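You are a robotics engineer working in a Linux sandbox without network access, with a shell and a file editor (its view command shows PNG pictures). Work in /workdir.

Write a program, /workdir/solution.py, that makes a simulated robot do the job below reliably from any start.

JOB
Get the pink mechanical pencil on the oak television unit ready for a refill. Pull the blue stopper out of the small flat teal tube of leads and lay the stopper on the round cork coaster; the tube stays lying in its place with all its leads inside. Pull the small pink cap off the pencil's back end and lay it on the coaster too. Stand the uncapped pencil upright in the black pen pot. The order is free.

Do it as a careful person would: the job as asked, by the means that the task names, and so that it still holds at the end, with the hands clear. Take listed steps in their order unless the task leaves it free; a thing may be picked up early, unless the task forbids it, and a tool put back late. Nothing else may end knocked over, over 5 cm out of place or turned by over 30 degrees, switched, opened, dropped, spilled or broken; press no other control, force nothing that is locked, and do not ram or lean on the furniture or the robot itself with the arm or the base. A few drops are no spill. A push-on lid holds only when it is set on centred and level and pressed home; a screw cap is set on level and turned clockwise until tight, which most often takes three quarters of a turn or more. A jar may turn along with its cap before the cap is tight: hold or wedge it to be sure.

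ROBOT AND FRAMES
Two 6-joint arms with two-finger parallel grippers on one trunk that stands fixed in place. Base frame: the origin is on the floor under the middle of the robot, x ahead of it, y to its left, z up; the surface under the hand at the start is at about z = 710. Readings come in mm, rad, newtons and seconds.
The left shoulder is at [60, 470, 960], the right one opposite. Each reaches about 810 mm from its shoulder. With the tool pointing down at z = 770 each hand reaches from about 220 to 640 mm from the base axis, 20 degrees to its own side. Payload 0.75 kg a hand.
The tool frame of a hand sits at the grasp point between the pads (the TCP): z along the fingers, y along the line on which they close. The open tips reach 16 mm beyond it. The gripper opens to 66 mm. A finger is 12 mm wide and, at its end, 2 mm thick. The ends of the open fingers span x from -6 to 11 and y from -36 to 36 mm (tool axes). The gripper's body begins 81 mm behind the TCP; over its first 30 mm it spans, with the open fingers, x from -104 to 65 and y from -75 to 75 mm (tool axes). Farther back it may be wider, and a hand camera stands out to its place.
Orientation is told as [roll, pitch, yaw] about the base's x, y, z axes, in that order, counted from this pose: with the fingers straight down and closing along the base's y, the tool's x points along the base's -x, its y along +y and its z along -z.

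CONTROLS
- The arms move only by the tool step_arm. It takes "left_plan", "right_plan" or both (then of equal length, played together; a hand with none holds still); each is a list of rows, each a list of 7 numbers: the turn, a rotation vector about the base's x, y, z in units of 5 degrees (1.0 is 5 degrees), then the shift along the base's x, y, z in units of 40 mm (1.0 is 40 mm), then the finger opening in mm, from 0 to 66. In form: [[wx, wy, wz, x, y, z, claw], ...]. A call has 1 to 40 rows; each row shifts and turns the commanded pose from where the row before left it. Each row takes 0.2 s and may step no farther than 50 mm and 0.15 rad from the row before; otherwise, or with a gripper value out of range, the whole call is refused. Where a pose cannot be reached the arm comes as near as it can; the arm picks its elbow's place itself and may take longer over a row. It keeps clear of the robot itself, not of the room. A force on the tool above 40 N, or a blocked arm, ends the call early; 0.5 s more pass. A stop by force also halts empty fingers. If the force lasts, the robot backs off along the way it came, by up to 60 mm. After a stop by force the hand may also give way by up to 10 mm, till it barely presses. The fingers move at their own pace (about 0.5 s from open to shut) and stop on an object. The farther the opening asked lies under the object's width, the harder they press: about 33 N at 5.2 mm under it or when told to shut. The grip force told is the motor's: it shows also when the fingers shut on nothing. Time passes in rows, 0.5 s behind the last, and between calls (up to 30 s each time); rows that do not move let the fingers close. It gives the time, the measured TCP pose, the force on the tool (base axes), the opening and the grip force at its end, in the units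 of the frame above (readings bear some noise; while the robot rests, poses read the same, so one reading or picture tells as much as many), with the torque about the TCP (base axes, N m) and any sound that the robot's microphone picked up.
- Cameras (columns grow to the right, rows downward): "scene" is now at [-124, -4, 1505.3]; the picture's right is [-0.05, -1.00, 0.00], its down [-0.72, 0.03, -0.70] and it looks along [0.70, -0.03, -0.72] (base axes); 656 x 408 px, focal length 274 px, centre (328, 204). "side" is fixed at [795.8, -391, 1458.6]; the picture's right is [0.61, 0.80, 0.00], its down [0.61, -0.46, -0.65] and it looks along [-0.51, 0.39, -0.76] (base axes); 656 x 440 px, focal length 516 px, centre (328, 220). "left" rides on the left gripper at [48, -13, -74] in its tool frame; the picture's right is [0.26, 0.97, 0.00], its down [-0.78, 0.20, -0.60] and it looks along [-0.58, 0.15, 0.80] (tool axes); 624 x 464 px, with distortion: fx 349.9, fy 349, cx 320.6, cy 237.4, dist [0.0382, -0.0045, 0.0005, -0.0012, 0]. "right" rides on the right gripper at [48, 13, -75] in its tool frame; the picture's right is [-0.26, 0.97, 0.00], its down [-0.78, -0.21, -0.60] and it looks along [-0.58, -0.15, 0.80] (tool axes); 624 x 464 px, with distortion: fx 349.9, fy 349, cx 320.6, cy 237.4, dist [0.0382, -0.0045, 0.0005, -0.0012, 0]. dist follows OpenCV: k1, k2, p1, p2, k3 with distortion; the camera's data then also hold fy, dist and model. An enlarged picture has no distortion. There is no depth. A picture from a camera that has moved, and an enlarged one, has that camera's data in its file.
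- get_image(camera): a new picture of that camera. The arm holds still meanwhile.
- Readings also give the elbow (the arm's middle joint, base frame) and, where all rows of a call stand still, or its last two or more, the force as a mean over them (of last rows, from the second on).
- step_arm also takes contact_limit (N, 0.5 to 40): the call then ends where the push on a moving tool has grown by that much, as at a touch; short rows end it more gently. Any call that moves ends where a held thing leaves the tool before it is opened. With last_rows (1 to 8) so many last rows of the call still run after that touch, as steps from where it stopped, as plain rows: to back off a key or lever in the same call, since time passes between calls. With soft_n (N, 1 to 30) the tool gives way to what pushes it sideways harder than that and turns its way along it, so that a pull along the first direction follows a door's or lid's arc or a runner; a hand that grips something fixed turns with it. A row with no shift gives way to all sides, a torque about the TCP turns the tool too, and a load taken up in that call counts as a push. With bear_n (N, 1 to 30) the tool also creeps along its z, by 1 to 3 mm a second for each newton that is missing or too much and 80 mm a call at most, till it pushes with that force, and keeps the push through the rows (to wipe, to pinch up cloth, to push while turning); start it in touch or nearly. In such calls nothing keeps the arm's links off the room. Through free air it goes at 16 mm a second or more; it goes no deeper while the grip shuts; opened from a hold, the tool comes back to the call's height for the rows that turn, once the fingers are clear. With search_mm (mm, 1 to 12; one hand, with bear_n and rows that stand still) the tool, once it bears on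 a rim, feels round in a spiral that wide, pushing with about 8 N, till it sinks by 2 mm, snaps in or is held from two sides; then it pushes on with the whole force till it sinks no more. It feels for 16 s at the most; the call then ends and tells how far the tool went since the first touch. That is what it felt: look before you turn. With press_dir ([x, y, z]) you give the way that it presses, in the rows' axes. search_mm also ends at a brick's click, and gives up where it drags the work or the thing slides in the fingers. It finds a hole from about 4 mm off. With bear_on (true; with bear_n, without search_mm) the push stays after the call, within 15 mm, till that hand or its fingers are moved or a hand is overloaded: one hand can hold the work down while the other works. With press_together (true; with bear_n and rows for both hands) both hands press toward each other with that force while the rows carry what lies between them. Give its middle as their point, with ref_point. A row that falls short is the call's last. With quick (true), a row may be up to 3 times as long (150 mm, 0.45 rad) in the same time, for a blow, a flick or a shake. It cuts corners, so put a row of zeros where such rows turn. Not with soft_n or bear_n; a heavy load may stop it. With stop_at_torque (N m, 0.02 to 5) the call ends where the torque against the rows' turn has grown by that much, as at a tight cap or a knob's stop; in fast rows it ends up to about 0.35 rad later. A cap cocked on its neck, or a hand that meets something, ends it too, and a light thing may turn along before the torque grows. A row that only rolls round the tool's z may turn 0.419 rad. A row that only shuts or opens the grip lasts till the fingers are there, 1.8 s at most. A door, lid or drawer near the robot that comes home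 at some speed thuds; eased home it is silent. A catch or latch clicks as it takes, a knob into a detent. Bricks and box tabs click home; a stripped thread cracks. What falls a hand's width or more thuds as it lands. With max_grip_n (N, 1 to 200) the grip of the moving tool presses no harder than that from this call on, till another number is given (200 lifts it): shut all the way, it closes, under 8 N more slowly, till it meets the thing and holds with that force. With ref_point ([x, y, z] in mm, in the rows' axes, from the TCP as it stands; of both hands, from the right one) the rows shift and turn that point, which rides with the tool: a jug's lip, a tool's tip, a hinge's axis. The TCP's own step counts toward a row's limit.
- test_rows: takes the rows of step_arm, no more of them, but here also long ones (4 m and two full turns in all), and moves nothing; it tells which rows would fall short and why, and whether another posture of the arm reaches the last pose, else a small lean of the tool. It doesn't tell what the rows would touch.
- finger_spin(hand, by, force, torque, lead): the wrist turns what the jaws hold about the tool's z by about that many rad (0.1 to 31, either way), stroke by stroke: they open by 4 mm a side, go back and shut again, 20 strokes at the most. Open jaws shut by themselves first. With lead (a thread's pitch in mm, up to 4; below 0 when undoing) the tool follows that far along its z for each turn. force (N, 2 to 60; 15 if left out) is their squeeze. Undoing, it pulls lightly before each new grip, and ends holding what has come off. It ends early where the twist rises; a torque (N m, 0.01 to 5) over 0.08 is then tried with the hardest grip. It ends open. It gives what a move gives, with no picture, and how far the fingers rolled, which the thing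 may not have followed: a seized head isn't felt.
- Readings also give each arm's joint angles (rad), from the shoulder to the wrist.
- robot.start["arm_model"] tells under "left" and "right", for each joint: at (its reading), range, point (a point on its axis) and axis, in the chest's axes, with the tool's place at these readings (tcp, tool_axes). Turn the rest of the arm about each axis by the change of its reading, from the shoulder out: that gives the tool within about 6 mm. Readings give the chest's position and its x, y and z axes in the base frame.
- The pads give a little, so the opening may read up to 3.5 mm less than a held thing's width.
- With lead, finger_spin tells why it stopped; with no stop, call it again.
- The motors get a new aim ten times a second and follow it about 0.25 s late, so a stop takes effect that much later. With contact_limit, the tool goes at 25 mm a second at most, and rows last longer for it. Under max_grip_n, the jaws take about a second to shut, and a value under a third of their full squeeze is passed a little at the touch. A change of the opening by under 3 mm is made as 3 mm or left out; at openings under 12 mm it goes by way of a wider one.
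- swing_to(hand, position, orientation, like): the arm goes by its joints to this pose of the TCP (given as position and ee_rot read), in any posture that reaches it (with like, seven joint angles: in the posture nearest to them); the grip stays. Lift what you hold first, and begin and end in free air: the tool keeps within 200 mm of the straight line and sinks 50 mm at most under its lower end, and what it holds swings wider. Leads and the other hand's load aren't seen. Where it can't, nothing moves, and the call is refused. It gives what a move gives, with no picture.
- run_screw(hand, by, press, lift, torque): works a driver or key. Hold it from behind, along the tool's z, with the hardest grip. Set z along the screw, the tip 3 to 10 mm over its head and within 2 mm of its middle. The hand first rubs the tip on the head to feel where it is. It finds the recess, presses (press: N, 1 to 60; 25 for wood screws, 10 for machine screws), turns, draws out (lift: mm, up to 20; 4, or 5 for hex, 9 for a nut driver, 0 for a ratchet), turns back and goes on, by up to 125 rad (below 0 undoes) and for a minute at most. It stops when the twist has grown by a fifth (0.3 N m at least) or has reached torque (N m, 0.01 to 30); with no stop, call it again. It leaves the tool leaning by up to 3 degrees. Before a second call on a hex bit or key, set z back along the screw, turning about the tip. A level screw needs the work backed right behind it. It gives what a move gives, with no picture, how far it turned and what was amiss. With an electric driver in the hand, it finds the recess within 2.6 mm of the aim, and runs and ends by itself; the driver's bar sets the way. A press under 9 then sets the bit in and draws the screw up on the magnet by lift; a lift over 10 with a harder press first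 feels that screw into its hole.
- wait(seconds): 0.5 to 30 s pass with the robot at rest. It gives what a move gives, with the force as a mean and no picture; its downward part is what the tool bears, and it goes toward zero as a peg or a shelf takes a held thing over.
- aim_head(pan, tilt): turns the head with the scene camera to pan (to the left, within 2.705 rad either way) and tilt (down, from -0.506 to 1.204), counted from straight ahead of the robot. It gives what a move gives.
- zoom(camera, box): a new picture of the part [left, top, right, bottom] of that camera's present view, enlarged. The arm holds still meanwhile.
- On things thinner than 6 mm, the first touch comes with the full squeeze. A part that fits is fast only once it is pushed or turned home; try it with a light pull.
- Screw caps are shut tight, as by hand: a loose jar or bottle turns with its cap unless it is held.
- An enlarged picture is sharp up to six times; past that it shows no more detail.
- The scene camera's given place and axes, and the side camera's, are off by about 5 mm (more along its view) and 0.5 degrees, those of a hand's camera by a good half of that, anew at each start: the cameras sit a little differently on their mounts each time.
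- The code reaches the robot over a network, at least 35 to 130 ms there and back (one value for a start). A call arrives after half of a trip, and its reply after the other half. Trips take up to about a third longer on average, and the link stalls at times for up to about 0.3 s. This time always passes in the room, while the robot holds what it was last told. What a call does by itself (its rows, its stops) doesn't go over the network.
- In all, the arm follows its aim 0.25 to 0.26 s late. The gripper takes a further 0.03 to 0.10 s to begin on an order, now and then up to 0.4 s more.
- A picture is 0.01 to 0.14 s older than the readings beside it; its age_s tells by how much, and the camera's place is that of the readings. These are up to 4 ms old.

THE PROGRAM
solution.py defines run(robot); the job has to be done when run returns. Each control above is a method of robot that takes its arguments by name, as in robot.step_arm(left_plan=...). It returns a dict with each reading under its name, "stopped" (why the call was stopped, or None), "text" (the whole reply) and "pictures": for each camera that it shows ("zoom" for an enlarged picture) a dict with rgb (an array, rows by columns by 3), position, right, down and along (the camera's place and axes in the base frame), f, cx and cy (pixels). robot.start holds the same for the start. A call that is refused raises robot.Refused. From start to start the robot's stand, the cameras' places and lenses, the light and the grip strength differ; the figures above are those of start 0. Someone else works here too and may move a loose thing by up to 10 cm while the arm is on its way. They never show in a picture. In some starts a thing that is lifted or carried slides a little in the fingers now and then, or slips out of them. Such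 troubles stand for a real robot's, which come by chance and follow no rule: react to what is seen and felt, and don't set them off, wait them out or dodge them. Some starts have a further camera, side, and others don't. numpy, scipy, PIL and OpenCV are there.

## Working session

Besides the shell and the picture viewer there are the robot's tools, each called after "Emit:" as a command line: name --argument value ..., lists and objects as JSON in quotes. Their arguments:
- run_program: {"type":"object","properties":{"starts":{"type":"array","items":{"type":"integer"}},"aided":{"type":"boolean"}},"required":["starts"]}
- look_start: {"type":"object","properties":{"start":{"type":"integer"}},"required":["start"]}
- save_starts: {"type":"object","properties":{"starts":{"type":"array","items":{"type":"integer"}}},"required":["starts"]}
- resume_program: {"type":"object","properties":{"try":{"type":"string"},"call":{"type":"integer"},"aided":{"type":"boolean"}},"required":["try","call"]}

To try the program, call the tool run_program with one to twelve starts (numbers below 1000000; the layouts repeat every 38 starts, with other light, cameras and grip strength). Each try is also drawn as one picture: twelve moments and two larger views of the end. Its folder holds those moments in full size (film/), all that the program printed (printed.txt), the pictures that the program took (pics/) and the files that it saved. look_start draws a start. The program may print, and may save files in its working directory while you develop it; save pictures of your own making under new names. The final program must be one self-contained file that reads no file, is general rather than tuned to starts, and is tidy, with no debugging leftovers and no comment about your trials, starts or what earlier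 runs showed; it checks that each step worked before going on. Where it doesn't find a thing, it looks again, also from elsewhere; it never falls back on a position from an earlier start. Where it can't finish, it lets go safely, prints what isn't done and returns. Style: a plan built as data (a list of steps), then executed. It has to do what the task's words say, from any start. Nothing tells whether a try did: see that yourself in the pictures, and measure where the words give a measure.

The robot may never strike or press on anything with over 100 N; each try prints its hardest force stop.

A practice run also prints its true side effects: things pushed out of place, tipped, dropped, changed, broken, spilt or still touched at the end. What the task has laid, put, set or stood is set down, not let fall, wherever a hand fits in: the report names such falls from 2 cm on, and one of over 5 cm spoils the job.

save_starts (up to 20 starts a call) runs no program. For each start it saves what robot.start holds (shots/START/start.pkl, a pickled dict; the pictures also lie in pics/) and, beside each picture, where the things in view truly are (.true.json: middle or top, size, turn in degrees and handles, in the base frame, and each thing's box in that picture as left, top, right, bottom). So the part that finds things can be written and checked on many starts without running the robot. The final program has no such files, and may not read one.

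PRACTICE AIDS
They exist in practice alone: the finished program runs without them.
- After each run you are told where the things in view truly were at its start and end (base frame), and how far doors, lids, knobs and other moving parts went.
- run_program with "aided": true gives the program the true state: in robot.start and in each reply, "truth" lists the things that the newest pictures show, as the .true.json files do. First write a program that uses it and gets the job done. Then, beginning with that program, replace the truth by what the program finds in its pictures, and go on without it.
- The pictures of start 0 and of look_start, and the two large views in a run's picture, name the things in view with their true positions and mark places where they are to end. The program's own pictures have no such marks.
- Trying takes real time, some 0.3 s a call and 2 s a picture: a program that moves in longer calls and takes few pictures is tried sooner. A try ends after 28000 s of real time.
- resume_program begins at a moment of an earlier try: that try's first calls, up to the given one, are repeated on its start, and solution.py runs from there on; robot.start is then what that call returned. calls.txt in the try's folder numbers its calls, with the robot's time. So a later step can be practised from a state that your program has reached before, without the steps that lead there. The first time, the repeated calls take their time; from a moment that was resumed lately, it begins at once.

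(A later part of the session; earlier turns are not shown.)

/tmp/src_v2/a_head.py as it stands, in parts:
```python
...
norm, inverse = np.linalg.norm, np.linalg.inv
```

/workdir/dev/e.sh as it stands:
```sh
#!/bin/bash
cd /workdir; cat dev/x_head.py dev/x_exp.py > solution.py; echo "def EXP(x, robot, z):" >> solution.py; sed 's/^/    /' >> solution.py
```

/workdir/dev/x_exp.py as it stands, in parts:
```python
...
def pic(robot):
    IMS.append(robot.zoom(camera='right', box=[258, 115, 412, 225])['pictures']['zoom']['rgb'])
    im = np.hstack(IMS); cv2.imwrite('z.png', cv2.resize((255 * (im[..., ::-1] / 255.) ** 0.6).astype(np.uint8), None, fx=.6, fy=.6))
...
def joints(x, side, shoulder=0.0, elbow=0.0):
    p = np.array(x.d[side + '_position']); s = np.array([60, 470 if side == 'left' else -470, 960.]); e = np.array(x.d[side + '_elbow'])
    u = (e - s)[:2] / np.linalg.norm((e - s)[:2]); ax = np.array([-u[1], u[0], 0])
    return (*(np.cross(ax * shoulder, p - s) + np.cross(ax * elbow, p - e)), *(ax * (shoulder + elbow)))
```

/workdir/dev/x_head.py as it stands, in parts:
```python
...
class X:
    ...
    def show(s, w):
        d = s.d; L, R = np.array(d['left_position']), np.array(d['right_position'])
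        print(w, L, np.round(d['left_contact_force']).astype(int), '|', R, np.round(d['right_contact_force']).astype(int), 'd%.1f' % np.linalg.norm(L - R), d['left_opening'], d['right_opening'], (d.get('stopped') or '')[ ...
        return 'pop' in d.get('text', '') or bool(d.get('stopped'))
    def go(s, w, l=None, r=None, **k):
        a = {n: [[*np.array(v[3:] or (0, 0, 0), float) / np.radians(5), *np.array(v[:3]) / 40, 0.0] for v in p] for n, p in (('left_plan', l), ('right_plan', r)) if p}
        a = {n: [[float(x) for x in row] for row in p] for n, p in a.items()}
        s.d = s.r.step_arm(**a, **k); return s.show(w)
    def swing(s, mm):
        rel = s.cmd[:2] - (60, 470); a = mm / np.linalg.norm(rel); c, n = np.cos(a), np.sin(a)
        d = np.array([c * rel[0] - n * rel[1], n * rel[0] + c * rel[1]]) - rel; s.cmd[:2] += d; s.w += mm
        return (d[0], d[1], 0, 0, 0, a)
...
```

```bash
cd /workdir && for s in 42 52 55 57 58 60; do echo == $s; grep -A60 'PULL lead' runs/039_start$s/trace.txt | grep -E 'pull|STOPPED|TEXT|TROUBLE' | cut -c1-200 | awk 'NR==1||NR==5||NR==9||NR>=12'; done
```

```text
== 42
#101    pull (456.2,136.6,715.7,-140.5°) [ 3 -2  6] o11.1 (408.9,98.1,716.2,39.7°) [ -6 -12   5] o10.9 d61.0
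#105    pull (457.6,137.2,715.6,-139.9°) [-4 -8  4] o11.1 (410.7,97.7,716.7,39.9°) [-1 -4  4] o10.9 d61.3
#109    pull (459.6,138.4,716.5,-138.9°) [ -6 -14   4] o11.1 (413.3,98.4,718.3,40.0°) [2 0 1] o10.9 d61.1
#112    pull (461.0,139.5,716.8,-138.3°) [-17 -14   6] o11.1 (414.8,98.5,719.1,40.0°) [5 3 0] o10.9 d61.8
#113    pull (460.8,139.8,716.5,-138.3°) [-21 -14   6] o11.1 (414.9,98.6,719.2,40.0°) [ 5  3 -1] o10.9 d61.7
#114    pull (462.0,141.1,716.8,-138.1°) [-16 -16   5] o11.1 (416.4,99.9,719.8,40.2°) [17 28 -5] o10.9 d61.5
#115    pull (462.0,141.3,716.7,-137.9°) [-10 -18   4] o11.1 (416.4,99.8,719.7,40.2°) [18 29 -4] o10.9 d61.6
#116 TEXT heard: pop
#116    pull (480.0,165.1,715.4,-135.3°) [-3 -4  7] o11.1 (413.1,96.7,716.1,40.1°) [ 9 15  2] o10.9 d95.6
== 52
#97    pull (450.0,113.0,713.4,-135.0°) [-2  0  2] o11.1 (405.6,68.5,714.1,45.3°) [4 7 0] o11.1 d62.8
#101    pull (451.2,114.3,714.3,-134.2°) [-14  -1   1] o11.1 (407.5,69.5,715.2,45.3°) [5 4 0] o11.1 d62.6
#105    pull (452.1,116.1,714.8,-133.2°) [ -3 -14   1] o11.1 (409.2,69.8,716.4,45.3°) [ 7  6 -2] o11.1 d63.1
#108    pull (455.3,119.3,715.6,-132.3°) [-16 -11   1] o11.2 (411.3,70.5,718.4,45.2°) [ 8  8 -4] o11.2 d65.7
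#109 STOPPED stopped in row 1 (right hand): the held thing left the tool; the commanded pose is now the measured one
#109 TEXT stopped in row 1 (right hand): the held thing left the tool; the commanded pose is now the measured one
#109 TROUBLE stopped in row 1 (right hand): the held thing left the tool; the commanded pose is now the measured one
== 55
#95    pull (449.3,145.7,712.4,-135.0°) [-9  4  3] o11.2 (405.1,101.8,713.0,44.6°) [ 1 -1  0] o10.9 d62.3
#99    pull (450.5,146.6,712.9,-134.2°) [-6 -8  0] o11.2 (407.0,101.7,714.1,44.7°) [2 1 1] o10.9 d62.5
#103    pull (452.0,148.8,714.0,-133.2°) [-16 -10   1] o11.2 (409.4,102.9,716.3,44.8°) [ 9 12 -5] o10.9 d62.7
#106    pull (453.2,150.0,715.3,-132.5°) [-27 -10   5] o11.2 (410.8,103.4,717.6,44.9°) [ 9 13 -5] o10.9 d63.0
#107    pull (453.5,150.1,715.5,-132.5°) [-18 -16   3] o11.2 (411.1,103.4,717.9,44.8°) [11 12 -5] o10.9 d63.1
#108    pull (454.6,151.5,715.7,-132.3°) [-21 -14   4] o11.2 (412.4,104.4,718.7,44.8°) [18 27 -9] o10.9 d63.3
#109    pull (454.8,151.5,715.8,-132.2°) [-21 -14   2] o11.2 (412.2,103.9,718.7,45.0°) [12 17 -6] o10.9 d63.8
#110    pull (454.8,151.5,715.8,-132.2°) [-21 -14   2] o11.2 (412.1,103.7,718.7,44.8°) [16 24 -5] o10.9 d64.0
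#111    pull (454.9,151.6,715.8,-132.2°) [-21 -15   2] o11.2 (411.3,102.3,717.2,45.0°) [20 34 -6] o11.2 d65.8
#112 STOPPED stopped in row 1 (right hand): the force on the tool passed its limit at 40 N (the readings are from after the stop); the commanded pose is now the measured one
#112 TEXT stopped in row 1 (right hand): the force on the tool passed its limit at 40 N (the readings are from after the stop); the commanded pose is now the measured one
#112 TROUBLE stopped in row 1 (right hand): the force on the tool passed its limit at 40 N (the readings are from after the stop); the commanded pose is now the measured one
== 57
#98    pull (454.3,120.6,712.5,-140.3°) [-6  1  0] o11.0 (406.6,81.2,713.7,39.7°) [-1  0  0] o10.8 d61.8
#102    pull (455.8,121.7,713.2,-139.7°) [-11  -4   0] o11.0 (408.6,81.2,715.0,39.8°) [1 1 0] o10.8 d62.2
#106    pull (457.9,123.2,714.2,-138.7°) [ -1 -15   1] o11.0 (411.1,82.2,716.7,39.9°) [ 4  4 -2] o10.8 d62.2
#109    pull (458.9,124.6,715.0,-137.8°) [-19 -11   2] o11.0 (413.1,82.8,718.2,39.8°) [ 7  8 -4] o10.8 d62.0
#110    pull (459.1,124.8,715.3,-137.7°) [-27  -8   4] o11.0 (412.9,82.9,718.8,39.8°) [ 9  8 -5] o10.8 d62.4
#111    pull (459.6,125.7,715.5,-137.6°) [-25  -9   4] o11.0 (414.0,83.4,719.5,40.0°) [17 24 -7] o10.8 d62.2
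#112    pull (459.9,125.9,715.7,-137.6°) [-23 -10   2] o11.0 (414.5,83.4,719.5,40.0°) [15 20 -7] o10.8 d62.3
#113 STOPPED stopped in row 1 (right hand): the force on the tool passed its limit at 40 N (the readings are from after the stop); the commanded pose is now the measured one
#113 TEXT stopped in row 1 (right hand): the force on the tool passed its limit at 40 N (the readings are from after the stop); the commanded pose is now the measured one
#113 TROUBLE stopped in row 1 (right hand): the force on the tool passed its limit at 40 N (the readings are from after the stop); the commanded pose is now the measured one
== 58
#97    pull (437.6,137.5,713.4,-140.4°) [-5  1  1] o11.1 (390.3,97.8,714.2,39.8°) [ 0 -1  0] o10.8 d61.7
#101    pull (440.0,139.2,715.5,-139.6°) [-7 -5  2] o11.1 (393.4,98.8,716.5,39.7°) [ 1 -4  0] o10.8 d61.7
#105    pull (442.7,141.6,717.1,-138.4°) [-30   0   6] o11.1 (396.8,99.7,719.1,39.7°) [ 5  2 -2] o10.8 d62.1
#108    pull (444.7,142.8,718.7,-137.7°) [-34  -3   7] o11.1 (399.1,100.5,720.8,39.7°) [ 8  7 -2] o10.8 d62.2
#109    pull (445.2,143.0,719.0,-137.7°) [-14 -16   4] o11.1 (399.6,100.5,721.2,39.6°) [ 8  7 -4] o10.8 d62.3
#110    pull (446.0,143.5,719.0,-137.5°) [-16 -15   5] o11.1 (400.6,101.2,722.1,40.1°) [ 9  3 -4] o10.8 d62.1
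#111 STOPPED stopped in row 1 (right hand): the force on the tool passed its limit at 40 N (the readings are from after the stop); the commanded pose is now the measured one
#111 TEXT stopped in row 1 (right hand): the force on the tool passed its limit at 40 N (the readings are from after the stop); the commanded pose is now the measured one
#111 TROUBLE stopped in row 1 (right hand): the force on the tool passed its limit at 40 N (the readings are from after the stop); the commanded pose is now the measured one
== 60
#101    pull (449.1,111.9,715.1,-135.4°) [-5  1  4] o11.2 (400.3,66.0,714.0,45.0°) [2 8 2] o11.2 d66.9
#105    pull (450.0,112.7,715.2,-134.8°) [-4 -9  3] o11.2 (401.6,66.8,714.4,45.1°) [4 6 0] o11.2 d66.8
#109    pull (452.0,114.3,716.4,-133.9°) [ -2 -18   2] o11.2 (404.1,67.4,716.0,45.1°) [5 7 0] o11.2 d67.0
#112    pull (453.0,116.0,717.0,-133.2°) [-12 -16   3] o11.2 (404.9,68.4,717.1,45.0°) [ 7 10 -4] o11.2 d67.7
#113    pull (453.1,116.3,717.0,-133.0°) [-20 -12   3] o11.2 (405.1,68.7,717.4,45.0°) [ 6 10 -3] o11.2 d67.6
#114    pull (454.0,117.1,717.1,-132.8°) [-18 -13   4] o11.2 (406.1,69.2,718.2,45.2°) [ 6  7 -4] o11.2 d67.8
#115    pull (454.2,117.2,717.1,-132.8°) [-18 -14   4] o11.2 (406.3,69.3,718.3,45.3°) [15 22 -4] o11.2 d67.7
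#116    pull (454.2,117.3,717.1,-132.8°) [-18 -14   4] o11.2 (406.2,69.3,718.2,45.3°) [16 29 -4] o11.2 d67.9
#117    pull (454.2,117.2,717.1,-132.8°) [-19 -14   3] o11.2 (406.1,69.3,718.0,45.3°) [18 30 -3] o11.2 d67.9
#118    pull (454.0,117.1,717.1,-132.8°) [-18 -15   3] o11.2 (405.9,68.9,717.2,45.4°) [18 30 -3] o11.2 d68.1
#119 TEXT heard: pop
#119    pull (475.0,144.3,714.8,-130.4°) [-14   5   6] o11.2 (402.8,64.6,713.9,45.5°) [10 18  5] o10.8 d107.5
```

```bash
cd /workdir && for s in 42 52 55 57 58 60; do grep -E 'claw r' runs/039_start$s/trace.txt | tail -1 | cut -c1-150; done; dev/e.sh <<'E'
x.go('w32', l=[x.swing(8) for i in range(4)])
u = np.array(x.d['right_position']) - x.d['left_position']; u[2] = 0; u /= np.linalg.norm(u)
x.go('tug', r=[tuple(40 * u)])
print(x.d['text'][:300])
E
```

```text
#100 claw r [18. 14. 10.  0.  0.] -> 10.9 33.3 (408.9,98.1,716.1,39.7°)
#96 claw r [18. 14. 10.  0.  0.] -> 11.1 25.8 (405.7,68.3,714.0,45.5°)
#94 claw r [18. 14. 10.  0.  0.] -> 10.9 30.0 (405.0,101.8,713.0,44.6°)
#97 claw r [18. 14. 10.  0.  0.] -> 10.8 32.7 (406.6,80.5,713.4,39.9°)
#96 claw r [18. 14. 10.  0.  0.] -> 10.8 33.0 (390.2,97.8,714.2,39.7°)
#100 claw r [18. 14. 10.  0.  0.] -> 11.2 30.3 (400.3,66.0,714.1,45.0°)
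```

Emit:
resume_program --try "039_start52" --call 96 --aided true

```text
start 52: the program ran to its end; ended at 153 s after 2 calls; force stops 0; side effects: lead tube was pushed out of place; lead tube is still touched; picture: runs/040_start52/film.png
truly, at the start (base frame, mm): lead tube middle [515.0, 120.0, 713.0], turned -90.0 degrees; pink pencil button middle [569.0, -129.0, 715.0], slid to -0.0 (shut 0.0, open 3.0); mechanical pencil middle [570.0, -61.0, 716.0], turned 0.0 degrees; pen pot middle [690.0, -150.0, 759.0], turned -90.0 degrees; lead tube cap middle [480.0, 120.0, 713.0], turned -90.0 degrees
truly, at the end (base frame, mm): lead tube middle [459.0, 125.0, 713.0], turned -42.0 degrees; pink pencil button middle [569.0, -129.0, 715.0], slid to -0.0 (shut 0.0, open 3.0); mechanical pencil middle [570.0, -61.0, 716.0], turned 0.0 degrees; pen pot middle [690.0, -150.0, 759.0], turned -90.0 degrees; lead tube cap middle [437.0, 100.0, 713.0], turned -42.0 degrees; coaster middle [660.0, 50.0, 713.0], turned -90.0 degrees; book middle [492.0, 120.0, 487.0], turned -90.0 degrees; book middle [492.0, 84.0, 487.0], turned -90.0 degrees; book middle [492.0, 48.0, 487.0], turned -90.0 degrees; book middle [492.0, 12.0, 487.0], turned -90.0 degrees; book middle [492.0, -24.0, 487.0], turned -90.0 degrees; notebook middle [503.0, 289.0, 402.0], turned -90.0 degrees; notebook middle [502.0, 290.0, 389.0], turned -89.0 degrees; notebook middle [502.0, 290.0, 376.0], turned -91.0 degrees; paper sheet middle [830.0, -55.0, 710.0], its own corners [[721.0, 91.0, 710.0], [728.0, -206.0, 710.0], [938.0, -200.0, 710.0], [931.0, 97.0, 710.0]], 100% lying open
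truly, parts that move: pink pencil button slides from 0 (shut) to 3 (open) mm: -0 at the start, -0 to -0 on the way, -0 at the end
start [464.9 129.3 726.3] [1 0 0] | [407.8  72.4 722.7] [ -4 -10   2] d80.7 11.1 11.1  
[42.7 46.9]
w32 [467.6 131.6 727.4] [ -7 -11   0] | [411.1  73.4 724.4] [5 6 0] d81.2 11.1 11.1  
tug [482.3 151.9 726.3] [ 9 -6  0] | [384.4  44.7 721.8] [-2 -1  0] d145.2 11.1 0.0 stopped in row 1 (right hand): the held thing left the tool; the comma 
clock: 152.8
left_position: [482.3, 151.9, 726.3]
left_ee_rot: [-0.003, 0.337, 0.804]
left_contact_force: [9.0, -5.6, -0.5]
left_torque: [-0.01, 0.39, -0.09]
left_opening: 11.1
left_grasp_force: 26.0
left_joint angles: [0.524, 1.0, 0.0, 1.124, 0.365, 1.127, 1.15]
left_elbow: [306.0, 328.2, 1071.8]
r
```

```bash
cd /workdir && dev/e.sh <<'E'
x.go('w32', l=[x.swing(8) for i in range(4)])
u = np.array(x.d['right_position']) - x.d['left_position']; u[2] = 0; u /= np.linalg.norm(u)
x.go('tug', r=[tuple(110 * u)], quick=True)
print(x.d['text'][-400:])
E
```

```text
(no output)
```

Emit:
resume_program --try "039_start52" --call 96

```text
start 52: the program ran to its end; ended at 153 s after 2 calls; force stops 0; side effects: lead tube was pushed out of place; lead tube is still touched; picture: runs/041_start52/film.png
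truly, at the start (base frame, mm): lead tube middle [515.0, 120.0, 713.0], turned -90.0 degrees; pink pencil button middle [569.0, -129.0, 715.0], slid to -0.0 (shut 0.0, open 3.0); mechanical pencil middle [570.0, -61.0, 716.0], turned 0.0 degrees; pen pot middle [690.0, -150.0, 759.0], turned -90.0 degrees; lead tube cap middle [480.0, 120.0, 713.0], turned -90.0 degrees
truly, at the end (base frame, mm): lead tube middle [459.0, 125.0, 713.0], turned -42.0 degrees; pink pencil button middle [569.0, -129.0, 715.0], slid to -0.0 (shut 0.0, open 3.0); mechanical pencil middle [570.0, -61.0, 716.0], turned 0.0 degrees; pen pot middle [690.0, -150.0, 759.0], turned -90.0 degrees; fine pencil lead middle [460.0, 122.0, 712.0], turned -42.0 degrees; fine pencil lead middle [457.0, 125.0, 712.0], turned -43.0 degrees; fine pencil lead middle [458.0, 123.0, 712.0], turned -43.0 degrees; fine pencil lead middle [458.0, 121.0, 712.0], turned -42.0 degrees; fine pencil lead middle [455.0, 122.0, 712.0], turned -43.0 degrees; fine pencil lead middle [456.0, 120.0, 712.0], turned -43.0 degrees; coaster middle [660.0, 50.0, 713.0], turned -90.0 degrees; book middle [492.0, 120.0, 487.0], turned -90.0 degrees; book middle [492.0, 84.0, 487.0], turned -90.0 degrees; book middle [492.0, 48.0, 487.0], turned -90.0 degrees; book middle [492.0, 12.0, 487.0], turned -90.0 degrees; book middle [492.0, -24.0, 487.0], turned -90.0 degrees
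truly, parts that move: pink pencil button slides from 0 (shut) to 3 (open) mm: -0 at the start, -0 to -0 on the way, -0 at the end
start [464.9 129.3 726.3] [1 0 0] | [407.8  72.4 722.7] [ -4 -10   2] d80.7 11.1 11.1  
[42.7 46.9]
w32 [467.6 131.6 727.4] [ -7 -11   0] | [411.1  73.4 724.4] [5 6 0] d81.2 11.1 11.1  
tug [482.2 151.9 726.3] [ 8 -5  0] | [339.6  -0.1 723.9] [-1  0  1] d208.4 11.1 0.0 stopped in row 1 (right hand): the held thing left the tool; the comma 
t_joint angles: [1.108, 0.801, 0.0, 1.686, -1.192, 0.223, -1.71]
right_elbow: [174.0, -240.1, 1126.0]
right joints allow a turn about the tool's z of: [4.712, -1.396]
chest position: [0.1, 0.1, 960.0]
chest axes: [[1.0, 0.0, 0.0], [0.0, 1.0, 0.0], [0.0, 0.0, 1.0]]
head pan, tilt: [-0.401, 0.862]
stopped in row 1 (right hand): the held thing left the tool; the commanded pose is now the measured one
```

View /workdir/runs/041_start52/film.png

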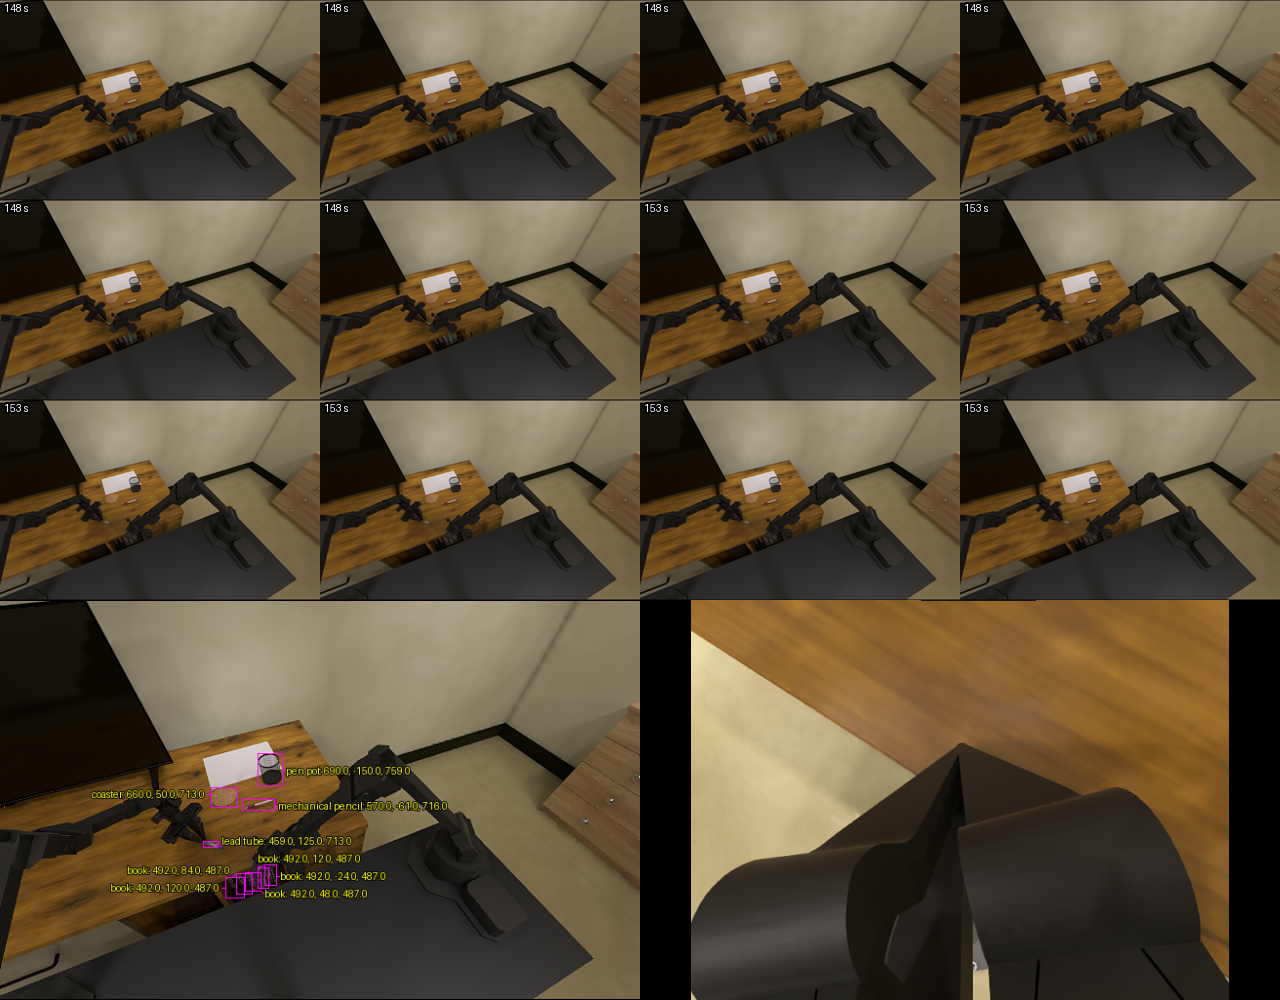

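```bash
cd /workdir && dev/e.sh <<'E'
x.d = robot.step_arm(left_plan=[[0, 0, 0, 0, 0, 0, 0]] * 4, max_grip_n=10); print(x.d['left_grasp_force'], x.d['right_grasp_force'])
d0 = None
for i in range(14):
    if x.go('w%d' % (x.w + 4), l=[x.swing(4)]): break
    d = np.linalg.norm(np.array(x.d['right_position']) - x.d['left_position']); d0 = d0 or d
    if d > d0 + 6: break
E
```

```text
(no output)
```

Emit:
resume_program --try "039_start52" --call 96

```text
start 52: the program ran to its end; ended at 159 s after 9 calls; force stops 0; side effects: lead tube was pushed out of place; lead tube/cap is still touched; picture: runs/042_start52/film.png
truly, at the start (base frame, mm): lead tube middle [515.0, 120.0, 713.0], turned -90.0 degrees; pink pencil button middle [569.0, -129.0, 715.0], slid to -0.0 (shut 0.0, open 3.0); mechanical pencil middle [570.0, -61.0, 716.0], turned 0.0 degrees; pen pot middle [690.0, -150.0, 759.0], turned -90.0 degrees; lead tube cap middle [480.0, 120.0, 713.0], turned -90.0 degrees
truly, at the end (base frame, mm): lead tube middle [442.0, 107.0, 714.0], turned -44.0 degrees; pink pencil button middle [569.0, -129.0, 715.0], slid to -0.0 (shut 0.0, open 3.0); mechanical pencil middle [570.0, -61.0, 716.0], turned 0.0 degrees; pen pot middle [690.0, -150.0, 759.0], turned -90.0 degrees; lead tube cap middle [418.0, 82.0, 715.0], turned -44.0 degrees; fine pencil lead middle [440.0, 105.0, 713.0], turned -43.0 degrees; fine pencil lead middle [440.0, 107.0, 713.0], turned -43.0 degrees; fine pencil lead middle [442.0, 106.0, 713.0], turned -43.0 degrees; fine pencil lead middle [442.0, 108.0, 713.0], turned -43.0 degrees; fine pencil lead middle [441.0, 110.0, 713.0], turned -44.0 degrees; fine pencil lead middle [444.0, 107.0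, 713.0], turned -44.0 degrees; coaster middle [660.0, 50.0, 713.0], turned -90.0 degrees; book middle [492.0, 120.0, 487.0], turned -90.0 degrees; book middle [492.0, 84.0, 487.0], turned -90.0 degrees; book middle [492.0, 48.0, 487.0], turned -90.0 degrees; book middle [492.0, 12.0, 487.0], turned -90.0 degrees
truly, parts that move: pink pencil button slides from 0 (shut) to 3 (open) mm: -0 at the start, -0 to -0 on the way, -0 at the end
start [464.9 129.3 726.3] [1 0 0] | [407.8  72.4 722.7] [ -4 -10   2] d80.7 11.1 11.1  
[42.7 46.9]
10.9 25.7
w4 [465.2 129.5 726.4] [ 0 -2  1] | [407.9  72.8 722.8] [3 5 0] d80.7 11.3 11.1  
w8 [465.4 129.7 726.2] [ 10 -10   0] | [408.2  72.7 722.8] [4 5 0] d80.8 11.3 11.1  
w12 [465.2 130.1 726.2] [-7 -1  0] | [408.3  72.9 723. ] [2 5 1] d80.7 11.3 11.1  
w16 [465.5 130.5 726.4] [-7 -4  0] | [408.5  73.2 723.4] [3 5 0] d80.9 11.3 11.1  
w20 [465.7 131.3 726.7] [-16   3   2] | [408.7  73.6 723.8] [3 4 0] d81.2 11.3 11.1  
w24 [466.2 131.2 726.7] [  4 -14   0] | [409.5  73.3 723.9] [5 6 1] d81.1 11.3 11.1  
w28 [466.6 131.6 726.8] [  0 -14   0] | [410.   73.5 724.2] [4 5 1] d81.2 11.3 11.1  
w32 [482.8 153.3 725.1] [0 0 0] | [408.2  73.6 724. ] [ -8 -15   2] d109.2 0.0 11.1 stopped in row 1 (left hand): the held thing left the tool; the comman
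```

```bash
cd /workdir && dev/e.sh <<'E'
x.d = robot.step_arm(right_plan=[[0, 0, 0, 0, 0, 0, 0]] * 4, max_grip_n=10); print(x.d['left_grasp_force'], x.d['right_grasp_force'])
pic(robot)
d0 = None
for i in range(14):
    if x.go('w%d' % (x.w + 4), l=[x.swing(4)]): break
    d = np.linalg.norm(np.array(x.d['right_position']) - x.d['left_position']); d0 = d0 or d
    if d > d0 + 6: break
E
```

```text
(no output)
```

Emit:
resume_program --try "039_start52" --call 96

```text
start 52: the program ran to its end; ended at 156 s after 8 calls; force stops 0; side effects: lead tube was pushed out of place; lead tube is still touched; picture: runs/043_start52/film.png
truly, at the start (base frame, mm): lead tube middle [515.0, 120.0, 713.0], turned -90.0 degrees; pink pencil button middle [569.0, -129.0, 715.0], slid to -0.0 (shut 0.0, open 3.0); mechanical pencil middle [570.0, -61.0, 716.0], turned 0.0 degrees; pen pot middle [690.0, -150.0, 759.0], turned -90.0 degrees; lead tube cap middle [480.0, 120.0, 713.0], turned -90.0 degrees
truly, at the end (base frame, mm): lead tube middle [453.0, 117.0, 713.0], turned -43.0 degrees; pink pencil button middle [569.0, -129.0, 715.0], slid to -0.0 (shut 0.0, open 3.0); mechanical pencil middle [570.0, -61.0, 716.0], turned 0.0 degrees; pen pot middle [690.0, -150.0, 759.0], turned -90.0 degrees; lead tube cap middle [429.0, 92.0, 713.0], turned -43.0 degrees; fine pencil lead middle [455.0, 117.0, 712.0], turned -43.0 degrees; fine pencil lead middle [452.0, 120.0, 712.0], turned -43.0 degrees; fine pencil lead middle [453.0, 118.0, 712.0], turned -43.0 degrees; fine pencil lead middle [453.0, 116.0, 712.0], turned -43.0 degrees; fine pencil lead middle [450.0, 117.0, 712.0], turned -43.0 degrees; fine pencil lead middle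 [451.0, 115.0, 712.0], turned -43.0 degrees; coaster middle [660.0, 50.0, 713.0], turned -90.0 degrees; book middle [492.0, 120.0, 487.0], turned -90.0 degrees; book middle [492.0, 84.0, 487.0], turned -90.0 degrees; book middle [492.0, 48.0, 487.0], turned -90.0 degrees; book middle [492.0, 12.0, 487.0], turned -90.0 degrees
truly, parts that move: pink pencil button slides from 0 (shut) to 3 (open) mm: -0 at the start, -0 to -0 on the way, -0 at the end
start [464.9 129.3 726.3] [1 0 0] | [407.8  72.4 722.7] [ -4 -10   2] d80.7 11.1 11.1  
[42.7 46.9]
25.7 10.9
w4 [465.  129.5 726.3] [-3  0  1] | [407.8  72.6 722.6] [3 6 0] d80.8 11.1 11.3  
w8 [465.  129.6 726.3] [-2 -2  1] | [407.9  72.6 722.6] [3 5 0] d80.8 11.1 11.3  
w12 [465.3 129.9 726.2] [ 0 -5  1] | [408.1  72.7 723. ] [ 3  4 -1] d81.0 11.1 11.3  
w16 [465.7 130.4 726.4] [-7 -3  0] | [408.6  72.9 723.3] [ 4  4 -1] d81.1 11.1 11.3  
w20 [466.  131.4 726.8] [-16   0   2] | [409.1  73.2 723.7] [ 3  4 -1] d81.5 11.1 11.3  
w24 [473.1 139.  726.2] [ 9 -6  0] | [409.4  73.1 723.9] [ 2  1 -1] d91.7 11.1 7.2
```

```bash
cd /workdir && ls runs/043_start52 runs/043_start52/pics; grep -E 'TAKE' runs/039_start52/trace.txt; python3 - <<'E'
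import cv2,glob,numpy as np
f=sorted(glob.glob('runs/039_start52/pics/*right*.png'))[-1]; g=sorted(glob.glob('runs/039_start52/pics/*left*.png'))[-1]
z=cv2.imread('runs/043_start52/z.png'); print(z.shape,f,g)
a=cv2.imread(f); a=(255*(a/255.)**.6).astype(np.uint8)
z=cv2.resize(z,(int(z.shape[1]*464/z.shape[0]),464))
cv2.imwrite('/tmp/a.png',np.hstack([a,z]))
E
```

```text
runs/043_start52:
calls.txt
film
film.png
pics
printed.txt
solution.py
z.png

runs/043_start52/pics:
122_zoom.json
122_zoom.png
#24 TAKE left lead tube (507.5,107.2,710.0,180.0°) x-12 f180 l21 [-75. 114. 105.  42.  71. 215.]
#65 TAKE left lead tube (433.8,96.3,710.0,-135.4°) x-24 f0 l21 [ -58.  119.   94.  -37.  111. -114.]
#80 TAKE right lead tube (432.5,95.8,710.0,-135.0°) x39 f180 l34 [ 106.  124.   95.  -42.   43. -255.]
(275, 374, 3) runs/039_start52/pics/117_right.png runs/039_start52/pics/098_left.png
```

View /tmp/a.png

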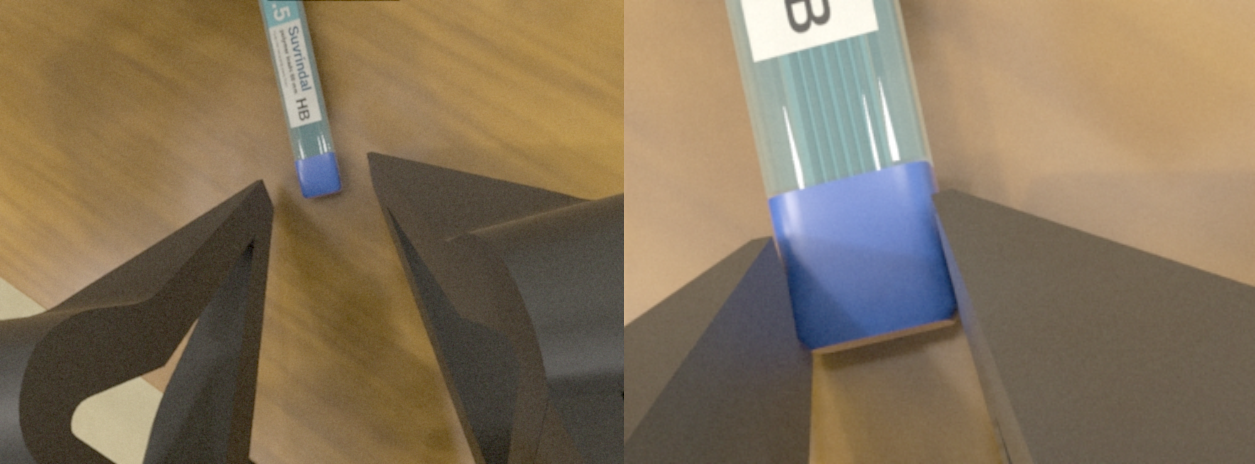

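```bash
cd /workdir && cat >> dev/x_exp.py <<'E'
def slide(x, robot, forward, down=0, **k):
    def row(v, c, n=1): x.d = robot.step_arm(right_plan=[[0, 0, 0, *[float(a) / 40 for a in v], c]] * n)
    row((0, 0, 0), 20, 3); p0 = np.array(x.d['right_position']); u = np.array(x.d['left_position']) - p0; u[2] = 0; u /= np.linalg.norm(u)
    goal = p0 + forward * u - (0, 0, down)
    for i in range(25):
        e = goal - x.d['right_position']
        if np.linalg.norm(e) < .7: break
        row(e * min(.35, 2 / np.linalg.norm(e)), 20, 2)
    x.d = robot.step_arm(right_plan=[[0, 0, 0, 0, 0, 0, 0]] * 6, **k)
    m = np.array(x.d['right_position']) - p0
    print(i, 'moved %.1f %.1f %.1f' % (m @ u, np.cross(u, m)[2], m[2]), x.d['right_grasp_force']); x.show('shut')
def to_slip(x, first=16, step=2):
    x.go('w%d' % first, l=[x.swing(first / 2) for i in range(2)])
    dist = lambda: np.linalg.norm(np.array(x.d['right_position']) - x.d['left_position']); d0 = dist()
    show, X.show = X.show, lambda s, w: 'pop' in s.d.get('text', '') or bool(s.d.get('stopped'))
    while x.w < 60:
        prev = x.d
        if x.go('', l=[x.swing(step)]) or dist() > d0 + 3: break
    X.show = show; now, x.d = x.d, prev; x.show('before'); x.d = now; x.show('w%d' % x.w)
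E
dev/e.sh <<'E'
slide(x, robot, 14, max_grip_n=10)
pic(robot)
to_slip(x)
E
```

```text
(no output)
```

Emit:
resume_program --try "039_start52" --call 96

```text
start 52: the program ran to its end; ended at 167 s after 17 calls; force stops 0; side effects: lead tube was pushed out of place; lead tube is still touched; lead tube/cap is still touched; picture: runs/044_start52/film.png
truly, at the start (base frame, mm): lead tube middle [515.0, 120.0, 713.0], turned -90.0 degrees; pink pencil button middle [569.0, -129.0, 715.0], slid to -0.0 (shut 0.0, open 3.0); mechanical pencil middle [570.0, -61.0, 716.0], turned 0.0 degrees; pen pot middle [690.0, -150.0, 759.0], turned -90.0 degrees; lead tube cap middle [480.0, 120.0, 713.0], turned -90.0 degrees
truly, at the end (base frame, mm): lead tube middle [450.0, 114.0, 714.0], turned -43.0 degrees; pink pencil button middle [569.0, -129.0, 715.0], slid to -0.0 (shut 0.0, open 3.0); mechanical pencil middle [570.0, -61.0, 716.0], turned 0.0 degrees; pen pot middle [690.0, -150.0, 759.0], turned -90.0 degrees; lead tube cap middle [427.0, 89.0, 715.0], turned -43.0 degrees; fine pencil lead middle [453.0, 114.0, 713.0], turned -43.0 degrees; fine pencil lead middle [450.0, 117.0, 713.0], turned -43.0 degrees; fine pencil lead middle [450.0, 116.0, 713.0], turned -43.0 degrees; fine pencil lead middle [451.0, 113.0, 713.0], turned -43.0 degrees; fine pencil lead middle [448.0, 115.0, 713.0], turned -43.0 degrees; fine pencil lead middle [448.0, 112.0, 713.0], turned -43.0 degrees; coaster middle [660.0, 50.0, 713.0], turned -90.0 degrees; book middle [492.0, 120.0, 487.0], turned -90.0 degrees; book middle [492.0, 84.0, 487.0], turned -90.0 degrees; book middle [492.0, 48.0, 487.0], turned -90.0 degrees; book middle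 [492.0, 12.0, 487.0], turned -90.0 degrees
truly, parts that move: pink pencil button slides from 0 (shut) to 3 (open) mm: -0 at the start, -0 to -0 on the way, -0 at the end
start [464.9 129.3 726.3] [1 0 0] | [407.8  72.4 722.7] [ -4 -10   2] d80.7 11.1 11.1  
[42.7 46.9]
5 moved 14.6 -0.7 0.5 11.9
shut [465.  129.4 726.3] [0 0 1] | [417.9  82.6 722.9] [ -7 -14   7] d66.5 11.1 11.4  
w16 [465.3 129.9 726.5] [-6 -4  0] | [418.5  82.5 723.3] [ -6 -10   6] d66.7 11.1 11.4  
before [467.  132.6 725.9] [  6 -17   0] | [420.8  83.4 724.7] [-1 -5  2] d67.5 11.1 11.4  
w32 [472.8 140.  725.8] [  1 -11  -1] | [420.7  83.9 724.9] [-1 -6  3] d76.6 11.1 11.4
```

```bash
cd /workdir && dev/e.sh <<'E'
slide(x, robot, 1.5, 2.5, max_grip_n=10)
pic(robot)
to_slip(x)
E
```

```text
(no output)
```

Emit:
resume_program --try "039_start52" --call 96

```text
start 52: the program ran to its end; ended at 186 s after 36 calls; force stops 0; side effects: lead tube was pushed out of place; lead tube is still touched; picture: runs/045_start52/film.png
truly, at the start (base frame, mm): lead tube middle [515.0, 120.0, 713.0], turned -90.0 degrees; pink pencil button middle [569.0, -129.0, 715.0], slid to -0.0 (shut 0.0, open 3.0); mechanical pencil middle [570.0, -61.0, 716.0], turned 0.0 degrees; pen pot middle [690.0, -150.0, 759.0], turned -90.0 degrees; lead tube cap middle [480.0, 120.0, 713.0], turned -90.0 degrees
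truly, at the end (base frame, mm): lead tube middle [448.0, 112.0, 713.0], turned -43.0 degrees; pink pencil button middle [569.0, -129.0, 715.0], slid to -0.0 (shut 0.0, open 3.0); mechanical pencil middle [570.0, -61.0, 716.0], turned 0.0 degrees; pen pot middle [690.0, -150.0, 759.0], turned -90.0 degrees; lead tube cap middle [425.0, 87.0, 713.0], turned -43.0 degrees; fine pencil lead middle [451.0, 112.0, 712.0], turned -43.0 degrees; fine pencil lead middle [448.0, 115.0, 712.0], turned -43.0 degrees; fine pencil lead middle [448.0, 113.0, 712.0], turned -43.0 degrees; fine pencil lead middle [449.0, 111.0, 712.0], turned -43.0 degrees; fine pencil lead middle [446.0, 112.0, 712.0], turned -43.0 degrees; fine pencil lead middle [446.0, 110.0, 712.0], turned -43.0 degrees; coaster middle [660.0, 50.0, 713.0], turned -90.0 degrees; book middle [492.0, 120.0, 487.0], turned -90.0 degrees; book middle [492.0, 84.0, 487.0], turned -90.0 degrees; book middle [492.0, 48.0, 487.0], turned -90.0 degrees; book middle [492.0, 12.0, 487.0], turned -90.0 degrees
truly, parts that move: pink pencil button slides from 0 (shut) to 3 (open) mm: -0 at the start, -0 to -0 on the way, -0 at the end
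start [464.9 129.3 726.3] [1 0 0] | [407.8  72.4 722.7] [ -4 -10   2] d80.7 11.1 11.1  
[42.7 46.9]
24 moved 1.8 -3.7 -1.5 10.7
shut [465.5 128.7 726.9] [ 1 -2  1] | [410.8  71.5 720.9] [5 9 9] d79.4 11.1 11.3  
w16 [465.6 128.8 727. ] [  5 -11   0] | [410.8  71.5 721. ] [ 5 10  8] d79.5 11.1 11.3  
before [465.8 129.9 726.4] [  3 -16   1] | [410.8  71.5 720.9] [5 9 8] d80.4 11.1 11.4  
w30 [469.3 135.  726.1] [  4 -12   0] | [410.5  71.8 721. ] [ 4  7 13] d86.5 11.1 11.6
```

```bash
cd /workdir && dev/e.sh <<'E'
slide(x, robot, 3, 0, max_grip_n=10)
pic(robot)
to_slip(x)
E
```

```text
(no output)
```

Emit:
resume_program --try "039_start52" --call 96

```text
start 52: the program ran to its end; ended at 183 s after 33 calls; force stops 0; side effects: lead tube was pushed out of place; lead tube is still touched; picture: runs/046_start52/film.png
truly, at the start (base frame, mm): lead tube middle [515.0, 120.0, 713.0], turned -90.0 degrees; pink pencil button middle [569.0, -129.0, 715.0], slid to -0.0 (shut 0.0, open 3.0); mechanical pencil middle [570.0, -61.0, 716.0], turned 0.0 degrees; pen pot middle [690.0, -150.0, 759.0], turned -90.0 degrees; lead tube cap middle [480.0, 120.0, 713.0], turned -90.0 degrees
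truly, at the end (base frame, mm): lead tube middle [453.0, 118.0, 713.0], turned -43.0 degrees; pink pencil button middle [569.0, -129.0, 715.0], slid to -0.0 (shut 0.0, open 3.0); mechanical pencil middle [570.0, -61.0, 716.0], turned 0.0 degrees; pen pot middle [690.0, -150.0, 759.0], turned -90.0 degrees; lead tube cap middle [430.0, 93.0, 713.0], turned -43.0 degrees; fine pencil lead middle [456.0, 118.0, 712.0], turned -43.0 degrees; fine pencil lead middle [453.0, 121.0, 712.0], turned -43.0 degrees; fine pencil lead middle [453.0, 119.0, 712.0], turned -43.0 degrees; fine pencil lead middle [454.0, 117.0, 712.0], turned -43.0 degrees; fine pencil lead middle [451.0, 118.0, 712.0], turned -43.0 degrees; fine pencil lead middle [452.0, 116.0, 712.0], turned -43.0 degrees; coaster middle [660.0, 50.0, 713.0], turned -90.0 degrees; book middle [492.0, 120.0, 487.0], turned -90.0 degrees; book middle [492.0, 84.0, 487.0], turned -90.0 degrees; book middle [492.0, 48.0, 487.0], turned -90.0 degrees; book middle [492.0, 12.0, 487.0], turned -90.0 degrees
truly, parts that move: pink pencil button slides from 0 (shut) to 3 (open) mm: -0 at the start, -0 to -0 on the way, -0 at the end
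start [464.9 129.3 726.3] [1 0 0] | [407.8  72.4 722.7] [ -4 -10   2] d80.7 11.1 11.1  
[42.7 46.9]
24 moved 5.3 -0.3 2.5 10.9
shut [465.2 129.  726.7] [-2  2  0] | [410.9  76.4 724.9] [-2 -3  6] d75.6 11.1 11.3  
w16 [466.2 129.9 726.8] [  4 -11   0] | [412.8  76.1 725.3] [-1 -3  3] d75.8 11.1 11.3  
before [466.5 131.7 726.7] [-14  -3   2] | [413.2  76.6 725.7] [-1 -2  2] d76.7 11.1 11.4  
w24 [474.9 141.7 726. ] [12 -8  1] | [412.7  76.8 725.8] [-1 -4  4] d89.9 11.1 7.0
```

```bash
cd /workdir && cat >> dev/x_exp.py <<'E'
def seat(x, robot, press=45, ease=20, **k):
    def row(v, c, n=1): x.d = robot.step_arm(right_plan=[[*[float(a) / np.radians(5) for a in v[3:]], *[float(a) / 40 for a in v[:3]], c]] + [[0, 0, 0, 0, 0, 0, c]] * n)
    row((0,) * 6, 20, 2); p0 = np.array(x.d['right_position']); u = np.array(x.d['left_position']) - p0; u[2] = 0; u /= np.linalg.norm(u)
    for p in (press * .6, press * .2, press * .2, -ease):
        row(joints(x, 'right', p / 1000), 20, 1); m = np.array(x.d['right_position']) - p0
        print('moved %.1f %.1f %.1f' % (m @ u, np.cross(u, m)[2], m[2]), end=' | ')
    x.d = robot.step_arm(right_plan=[[0, 0, 0, 0, 0, 0, 0]] * 6, **k)
    print(x.d['right_grasp_force']); x.show('shut')
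E
dev/e.sh <<'E'
seat(x, robot, max_grip_n=10)
pic(robot)
to_slip(x)
E
```

```text
(no output)
```

Emit:
resume_program --try "039_start52" --call 96

```text
start 52: the program ran to its end; ended at 166 s after 16 calls; force stops 0; side effects: lead tube was pushed out of place; lead tube is still touched; picture: runs/047_start52/film.png
truly, at the start (base frame, mm): lead tube middle [515.0, 120.0, 713.0], turned -90.0 degrees; pink pencil button middle [569.0, -129.0, 715.0], slid to -0.0 (shut 0.0, open 3.0); mechanical pencil middle [570.0, -61.0, 716.0], turned 0.0 degrees; pen pot middle [690.0, -150.0, 759.0], turned -90.0 degrees; lead tube cap middle [480.0, 120.0, 713.0], turned -90.0 degrees
truly, at the end (base frame, mm): lead tube middle [456.0, 123.0, 713.0], turned -42.0 degrees; pink pencil button middle [569.0, -129.0, 715.0], slid to -0.0 (shut 0.0, open 3.0); mechanical pencil middle [570.0, -61.0, 716.0], turned 0.0 degrees; pen pot middle [690.0, -150.0, 759.0], turned -90.0 degrees; lead tube cap middle [433.0, 98.0, 713.0], turned -42.0 degrees; fine pencil lead middle [459.0, 123.0, 712.0], turned -42.0 degrees; fine pencil lead middle [456.0, 126.0, 712.0], turned -42.0 degrees; fine pencil lead middle [456.0, 124.0, 712.0], turned -42.0 degrees; fine pencil lead middle [457.0, 122.0, 712.0], turned -42.0 degrees; fine pencil lead middle [454.0, 123.0, 712.0], turned -42.0 degrees; fine pencil lead middle [455.0, 121.0, 712.0], turned -42.0 degrees; coaster middle [660.0, 50.0, 713.0], turned -90.0 degrees; book middle [492.0, 120.0, 487.0], turned -90.0 degrees; book middle [492.0, 84.0, 487.0], turned -90.0 degrees; book middle [492.0, 48.0, 487.0], turned -90.0 degrees; book middle [492.0, 12.0, 487.0], turned -90.0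 degrees
truly, parts that move: pink pencil button slides from 0 (shut) to 3 (open) mm: -0 at the start, -0 to -0 on the way, -0 at the end
start [464.9 129.3 726.3] [1 0 0] | [407.8  72.4 722.7] [ -4 -10   2] d80.7 11.1 11.1  
[42.7 46.9]
moved 0.1 -0.3 -0.8 | moved 0.4 -0.3 -0.8 | moved 0.6 -0.3 -0.8 | moved 0.4 -0.3 -0.8 | 10.2
shut [464.8 129.6 726.5] [-4  4  0] | [406.7  73.6 721.5] [ -7 -11   9] d80.8 11.1 11.3  
w16 [464.9 130.  726.2] [ 2 -8  0] | [407.7  73.3 721.5] [-3 -8  6] d80.7 11.1 11.3  
before [466.5 132.3 725.9] [  3 -11   1] | [409.5  73.1 721.6] [-2 -6  5] d82.3 11.1 11.6  
w32 [479.  148.9 725.5] [ 0 -1  0] | [408.   74.2 721.5] [ -7 -13   2] d103.1 11.1 0.0 stopped in row 1 (right hand): the held thing left the tool; the comma
```

```bash
cd /workdir && dev/e.sh <<'E'
seat(x, robot)
to_slip(x, 24, 4)
if 'pop' not in x.d['text'] and not x.d['stopped']:
    for i in range(10):
        if x.go('e%d' % i, r=[joints(x, 'right', .003, .005)]): break
E
```

```text
(no output)
```

Emit:
resume_program --try "039_start52" --call 96

```text
start 52: the program ran to its end; ended at 171 s after 22 calls; force stops 1, the hardest at 40 N; side effects: lead tube was pushed out of place; lead tube is still touched; lead tube/cap is still touched; picture: runs/048_start52/film.png
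truly, at the start (base frame, mm): lead tube middle [515.0, 120.0, 713.0], turned -90.0 degrees; pink pencil button middle [569.0, -129.0, 715.0], slid to -0.0 (shut 0.0, open 3.0); mechanical pencil middle [570.0, -61.0, 716.0], turned 0.0 degrees; pen pot middle [690.0, -150.0, 759.0], turned -90.0 degrees; lead tube cap middle [480.0, 120.0, 713.0], turned -90.0 degrees
truly, at the end (base frame, mm): lead tube middle [446.0, 109.0, 714.0], turned -42.0 degrees; pink pencil button middle [569.0, -129.0, 715.0], slid to -0.0 (shut 0.0, open 3.0); mechanical pencil middle [570.0, -61.0, 716.0], turned 0.0 degrees; pen pot middle [690.0, -150.0, 759.0], turned -90.0 degrees; lead tube cap middle [423.0, 84.0, 714.0], turned -42.0 degrees; fine pencil lead middle [449.0, 109.0, 713.0], turned -41.0 degrees; fine pencil lead middle [446.0, 112.0, 713.0], turned -41.0 degrees; fine pencil lead middle [446.0, 110.0, 713.0], turned -41.0 degrees; fine pencil lead middle [447.0, 108.0, 713.0], turned -41.0 degrees; fine pencil lead middle [444.0, 109.0, 713.0], turned -41.0 degrees; fine pencil lead middle [445.0, 107.0, 713.0], turned -41.0 degrees; coaster middle [660.0, 50.0, 713.0], turned -90.0 degrees; book middle [492.0, 120.0, 487.0], turned -90.0 degrees; book middle [492.0, 84.0, 487.0], turned -90.0 degrees; book middle [492.0, 48.0, 487.0], turned -90.0 degrees; book middle [492.0, 12.0, 487.0], turned -90.0 degrees
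truly, parts that move: pink pencil button slides from 0 (shut) to 3 (open) mm: -0 at the start, -0 to -0 on the way, -0 at the end
start [464.9 129.3 726.3] [1 0 0] | [407.8  72.4 722.7] [ -4 -10   2] d80.7 11.1 11.1  
[42.7 46.9]
moved 0.1 -0.3 -0.8 | moved 0.4 -0.3 -0.8 | moved 0.6 -0.3 -0.8 | moved 0.4 -0.3 -0.8 | 25.7
shut [465.2 129.5 726.5] [-4  4  0] | [406.8  73.6 721.5] [2 5 8] d81.0 11.1 11.1  
w24 [466.5 130.8 726.5] [  4 -15   0] | [409.   73.4 721.7] [4 5 4] d81.4 11.1 11.1  
before [467.4 133.8 727. ] [-11 -14   1] | [411.5  73.8 722.7] [6 6 3] d82.1 11.1 11.1  
w48 [469.5 136.1 727.2] [ -2 -20   0] | [411.8  73.7 722.6] [7 7 2] d85.1 11.3 11.2  
e0 [470.1 137.  726.9] [ -1 -20   0] | [411.9  73.7 722.7] [ 9 12  2] d86.1 11.1 11.1  
e1 [470.3 137.4 726.7] [ -4 -17   1] | [412.5  73.6 722.8] [11 12  1] d86.2 11.1 11.1  
e2 [470.3 137.7 726.4] [ -4 -17   0] | [412.6  73.4 722.6] [10 13  2] d86.5 11.1 11.1  
e3 [470.3 137.9 726.4] [ -4 -17   0] | [412.4  72.4 721.6] [11 15  3] d87.6 11.1 11.1  
e4 [470.5 138.1 726.3] [ -4 -18   0] | [412.4  72.5 721.5] [18 28  5] d87.8 11.1 11.1  
e5 [470.5 138.2 726.4] [ -5 -16   0] | [412.3  72.3 721.5] [13 18  5] d88.1 11.1 11.1  
e6 [470.6 138.4 726.3] [ -4 -17   0] | [412.3  72.3 721.5] [20 30  6] d88.3 11.1 11.1  
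e7 [470.6 138.5 726.3] [ -6 -16   0] | [412.1  72.1 721.5] [16 23  6] d88.6 11.1 11.1  
e8 [470.7 138.3 726.4] [ 1 -2 -1] | [411.7  72.5 721. ] [ -7 -13   2] d88.5 11.1 11.1 stopped in row 1 (right hand): the force on the tool passed its limit
```

```bash
cd /workdir && cat >> dev/x_exp.py <<'E'
def seat(x, robot, side='right', press=45, ease=20, **k):
    def row(v, c, n=1): x.d = robot.step_arm(**{side + '_plan': [[*[float(a) / np.radians(5) for a in v[3:]], *[float(a) / 40 for a in v[:3]], c]] + [[0, 0, 0, 0, 0, 0, c]] * n})
    row((0,) * 6, 20, 2); p0 = np.array(x.d[side + '_position'])
    for p in (press * .6, press * .4, -ease):
        v = joints(x, side, p / 1000); row(v, 20, 1); print(np.array(x.d[side + '_position']) - p0, end=' ')
        if side == 'left': x.cmd += v[:3]
    x.d = robot.step_arm(**{side + '_plan': [[0, 0, 0, 0, 0, 0, 0]] * 6}, **k)
    print(x.d[side + '_grasp_force']); x.show('shut')
E
dev/e.sh <<'E'
seat(x, robot, 'left')
seat(x, robot)
to_slip(x, 24, 4)
if 'pop' not in x.d['text'] and not x.d['stopped']:
    for i in range(10):
        if x.go('e%d' % i, r=[joints(x, 'right', .003, .005)]): break
E
```

```text
(no output)
```

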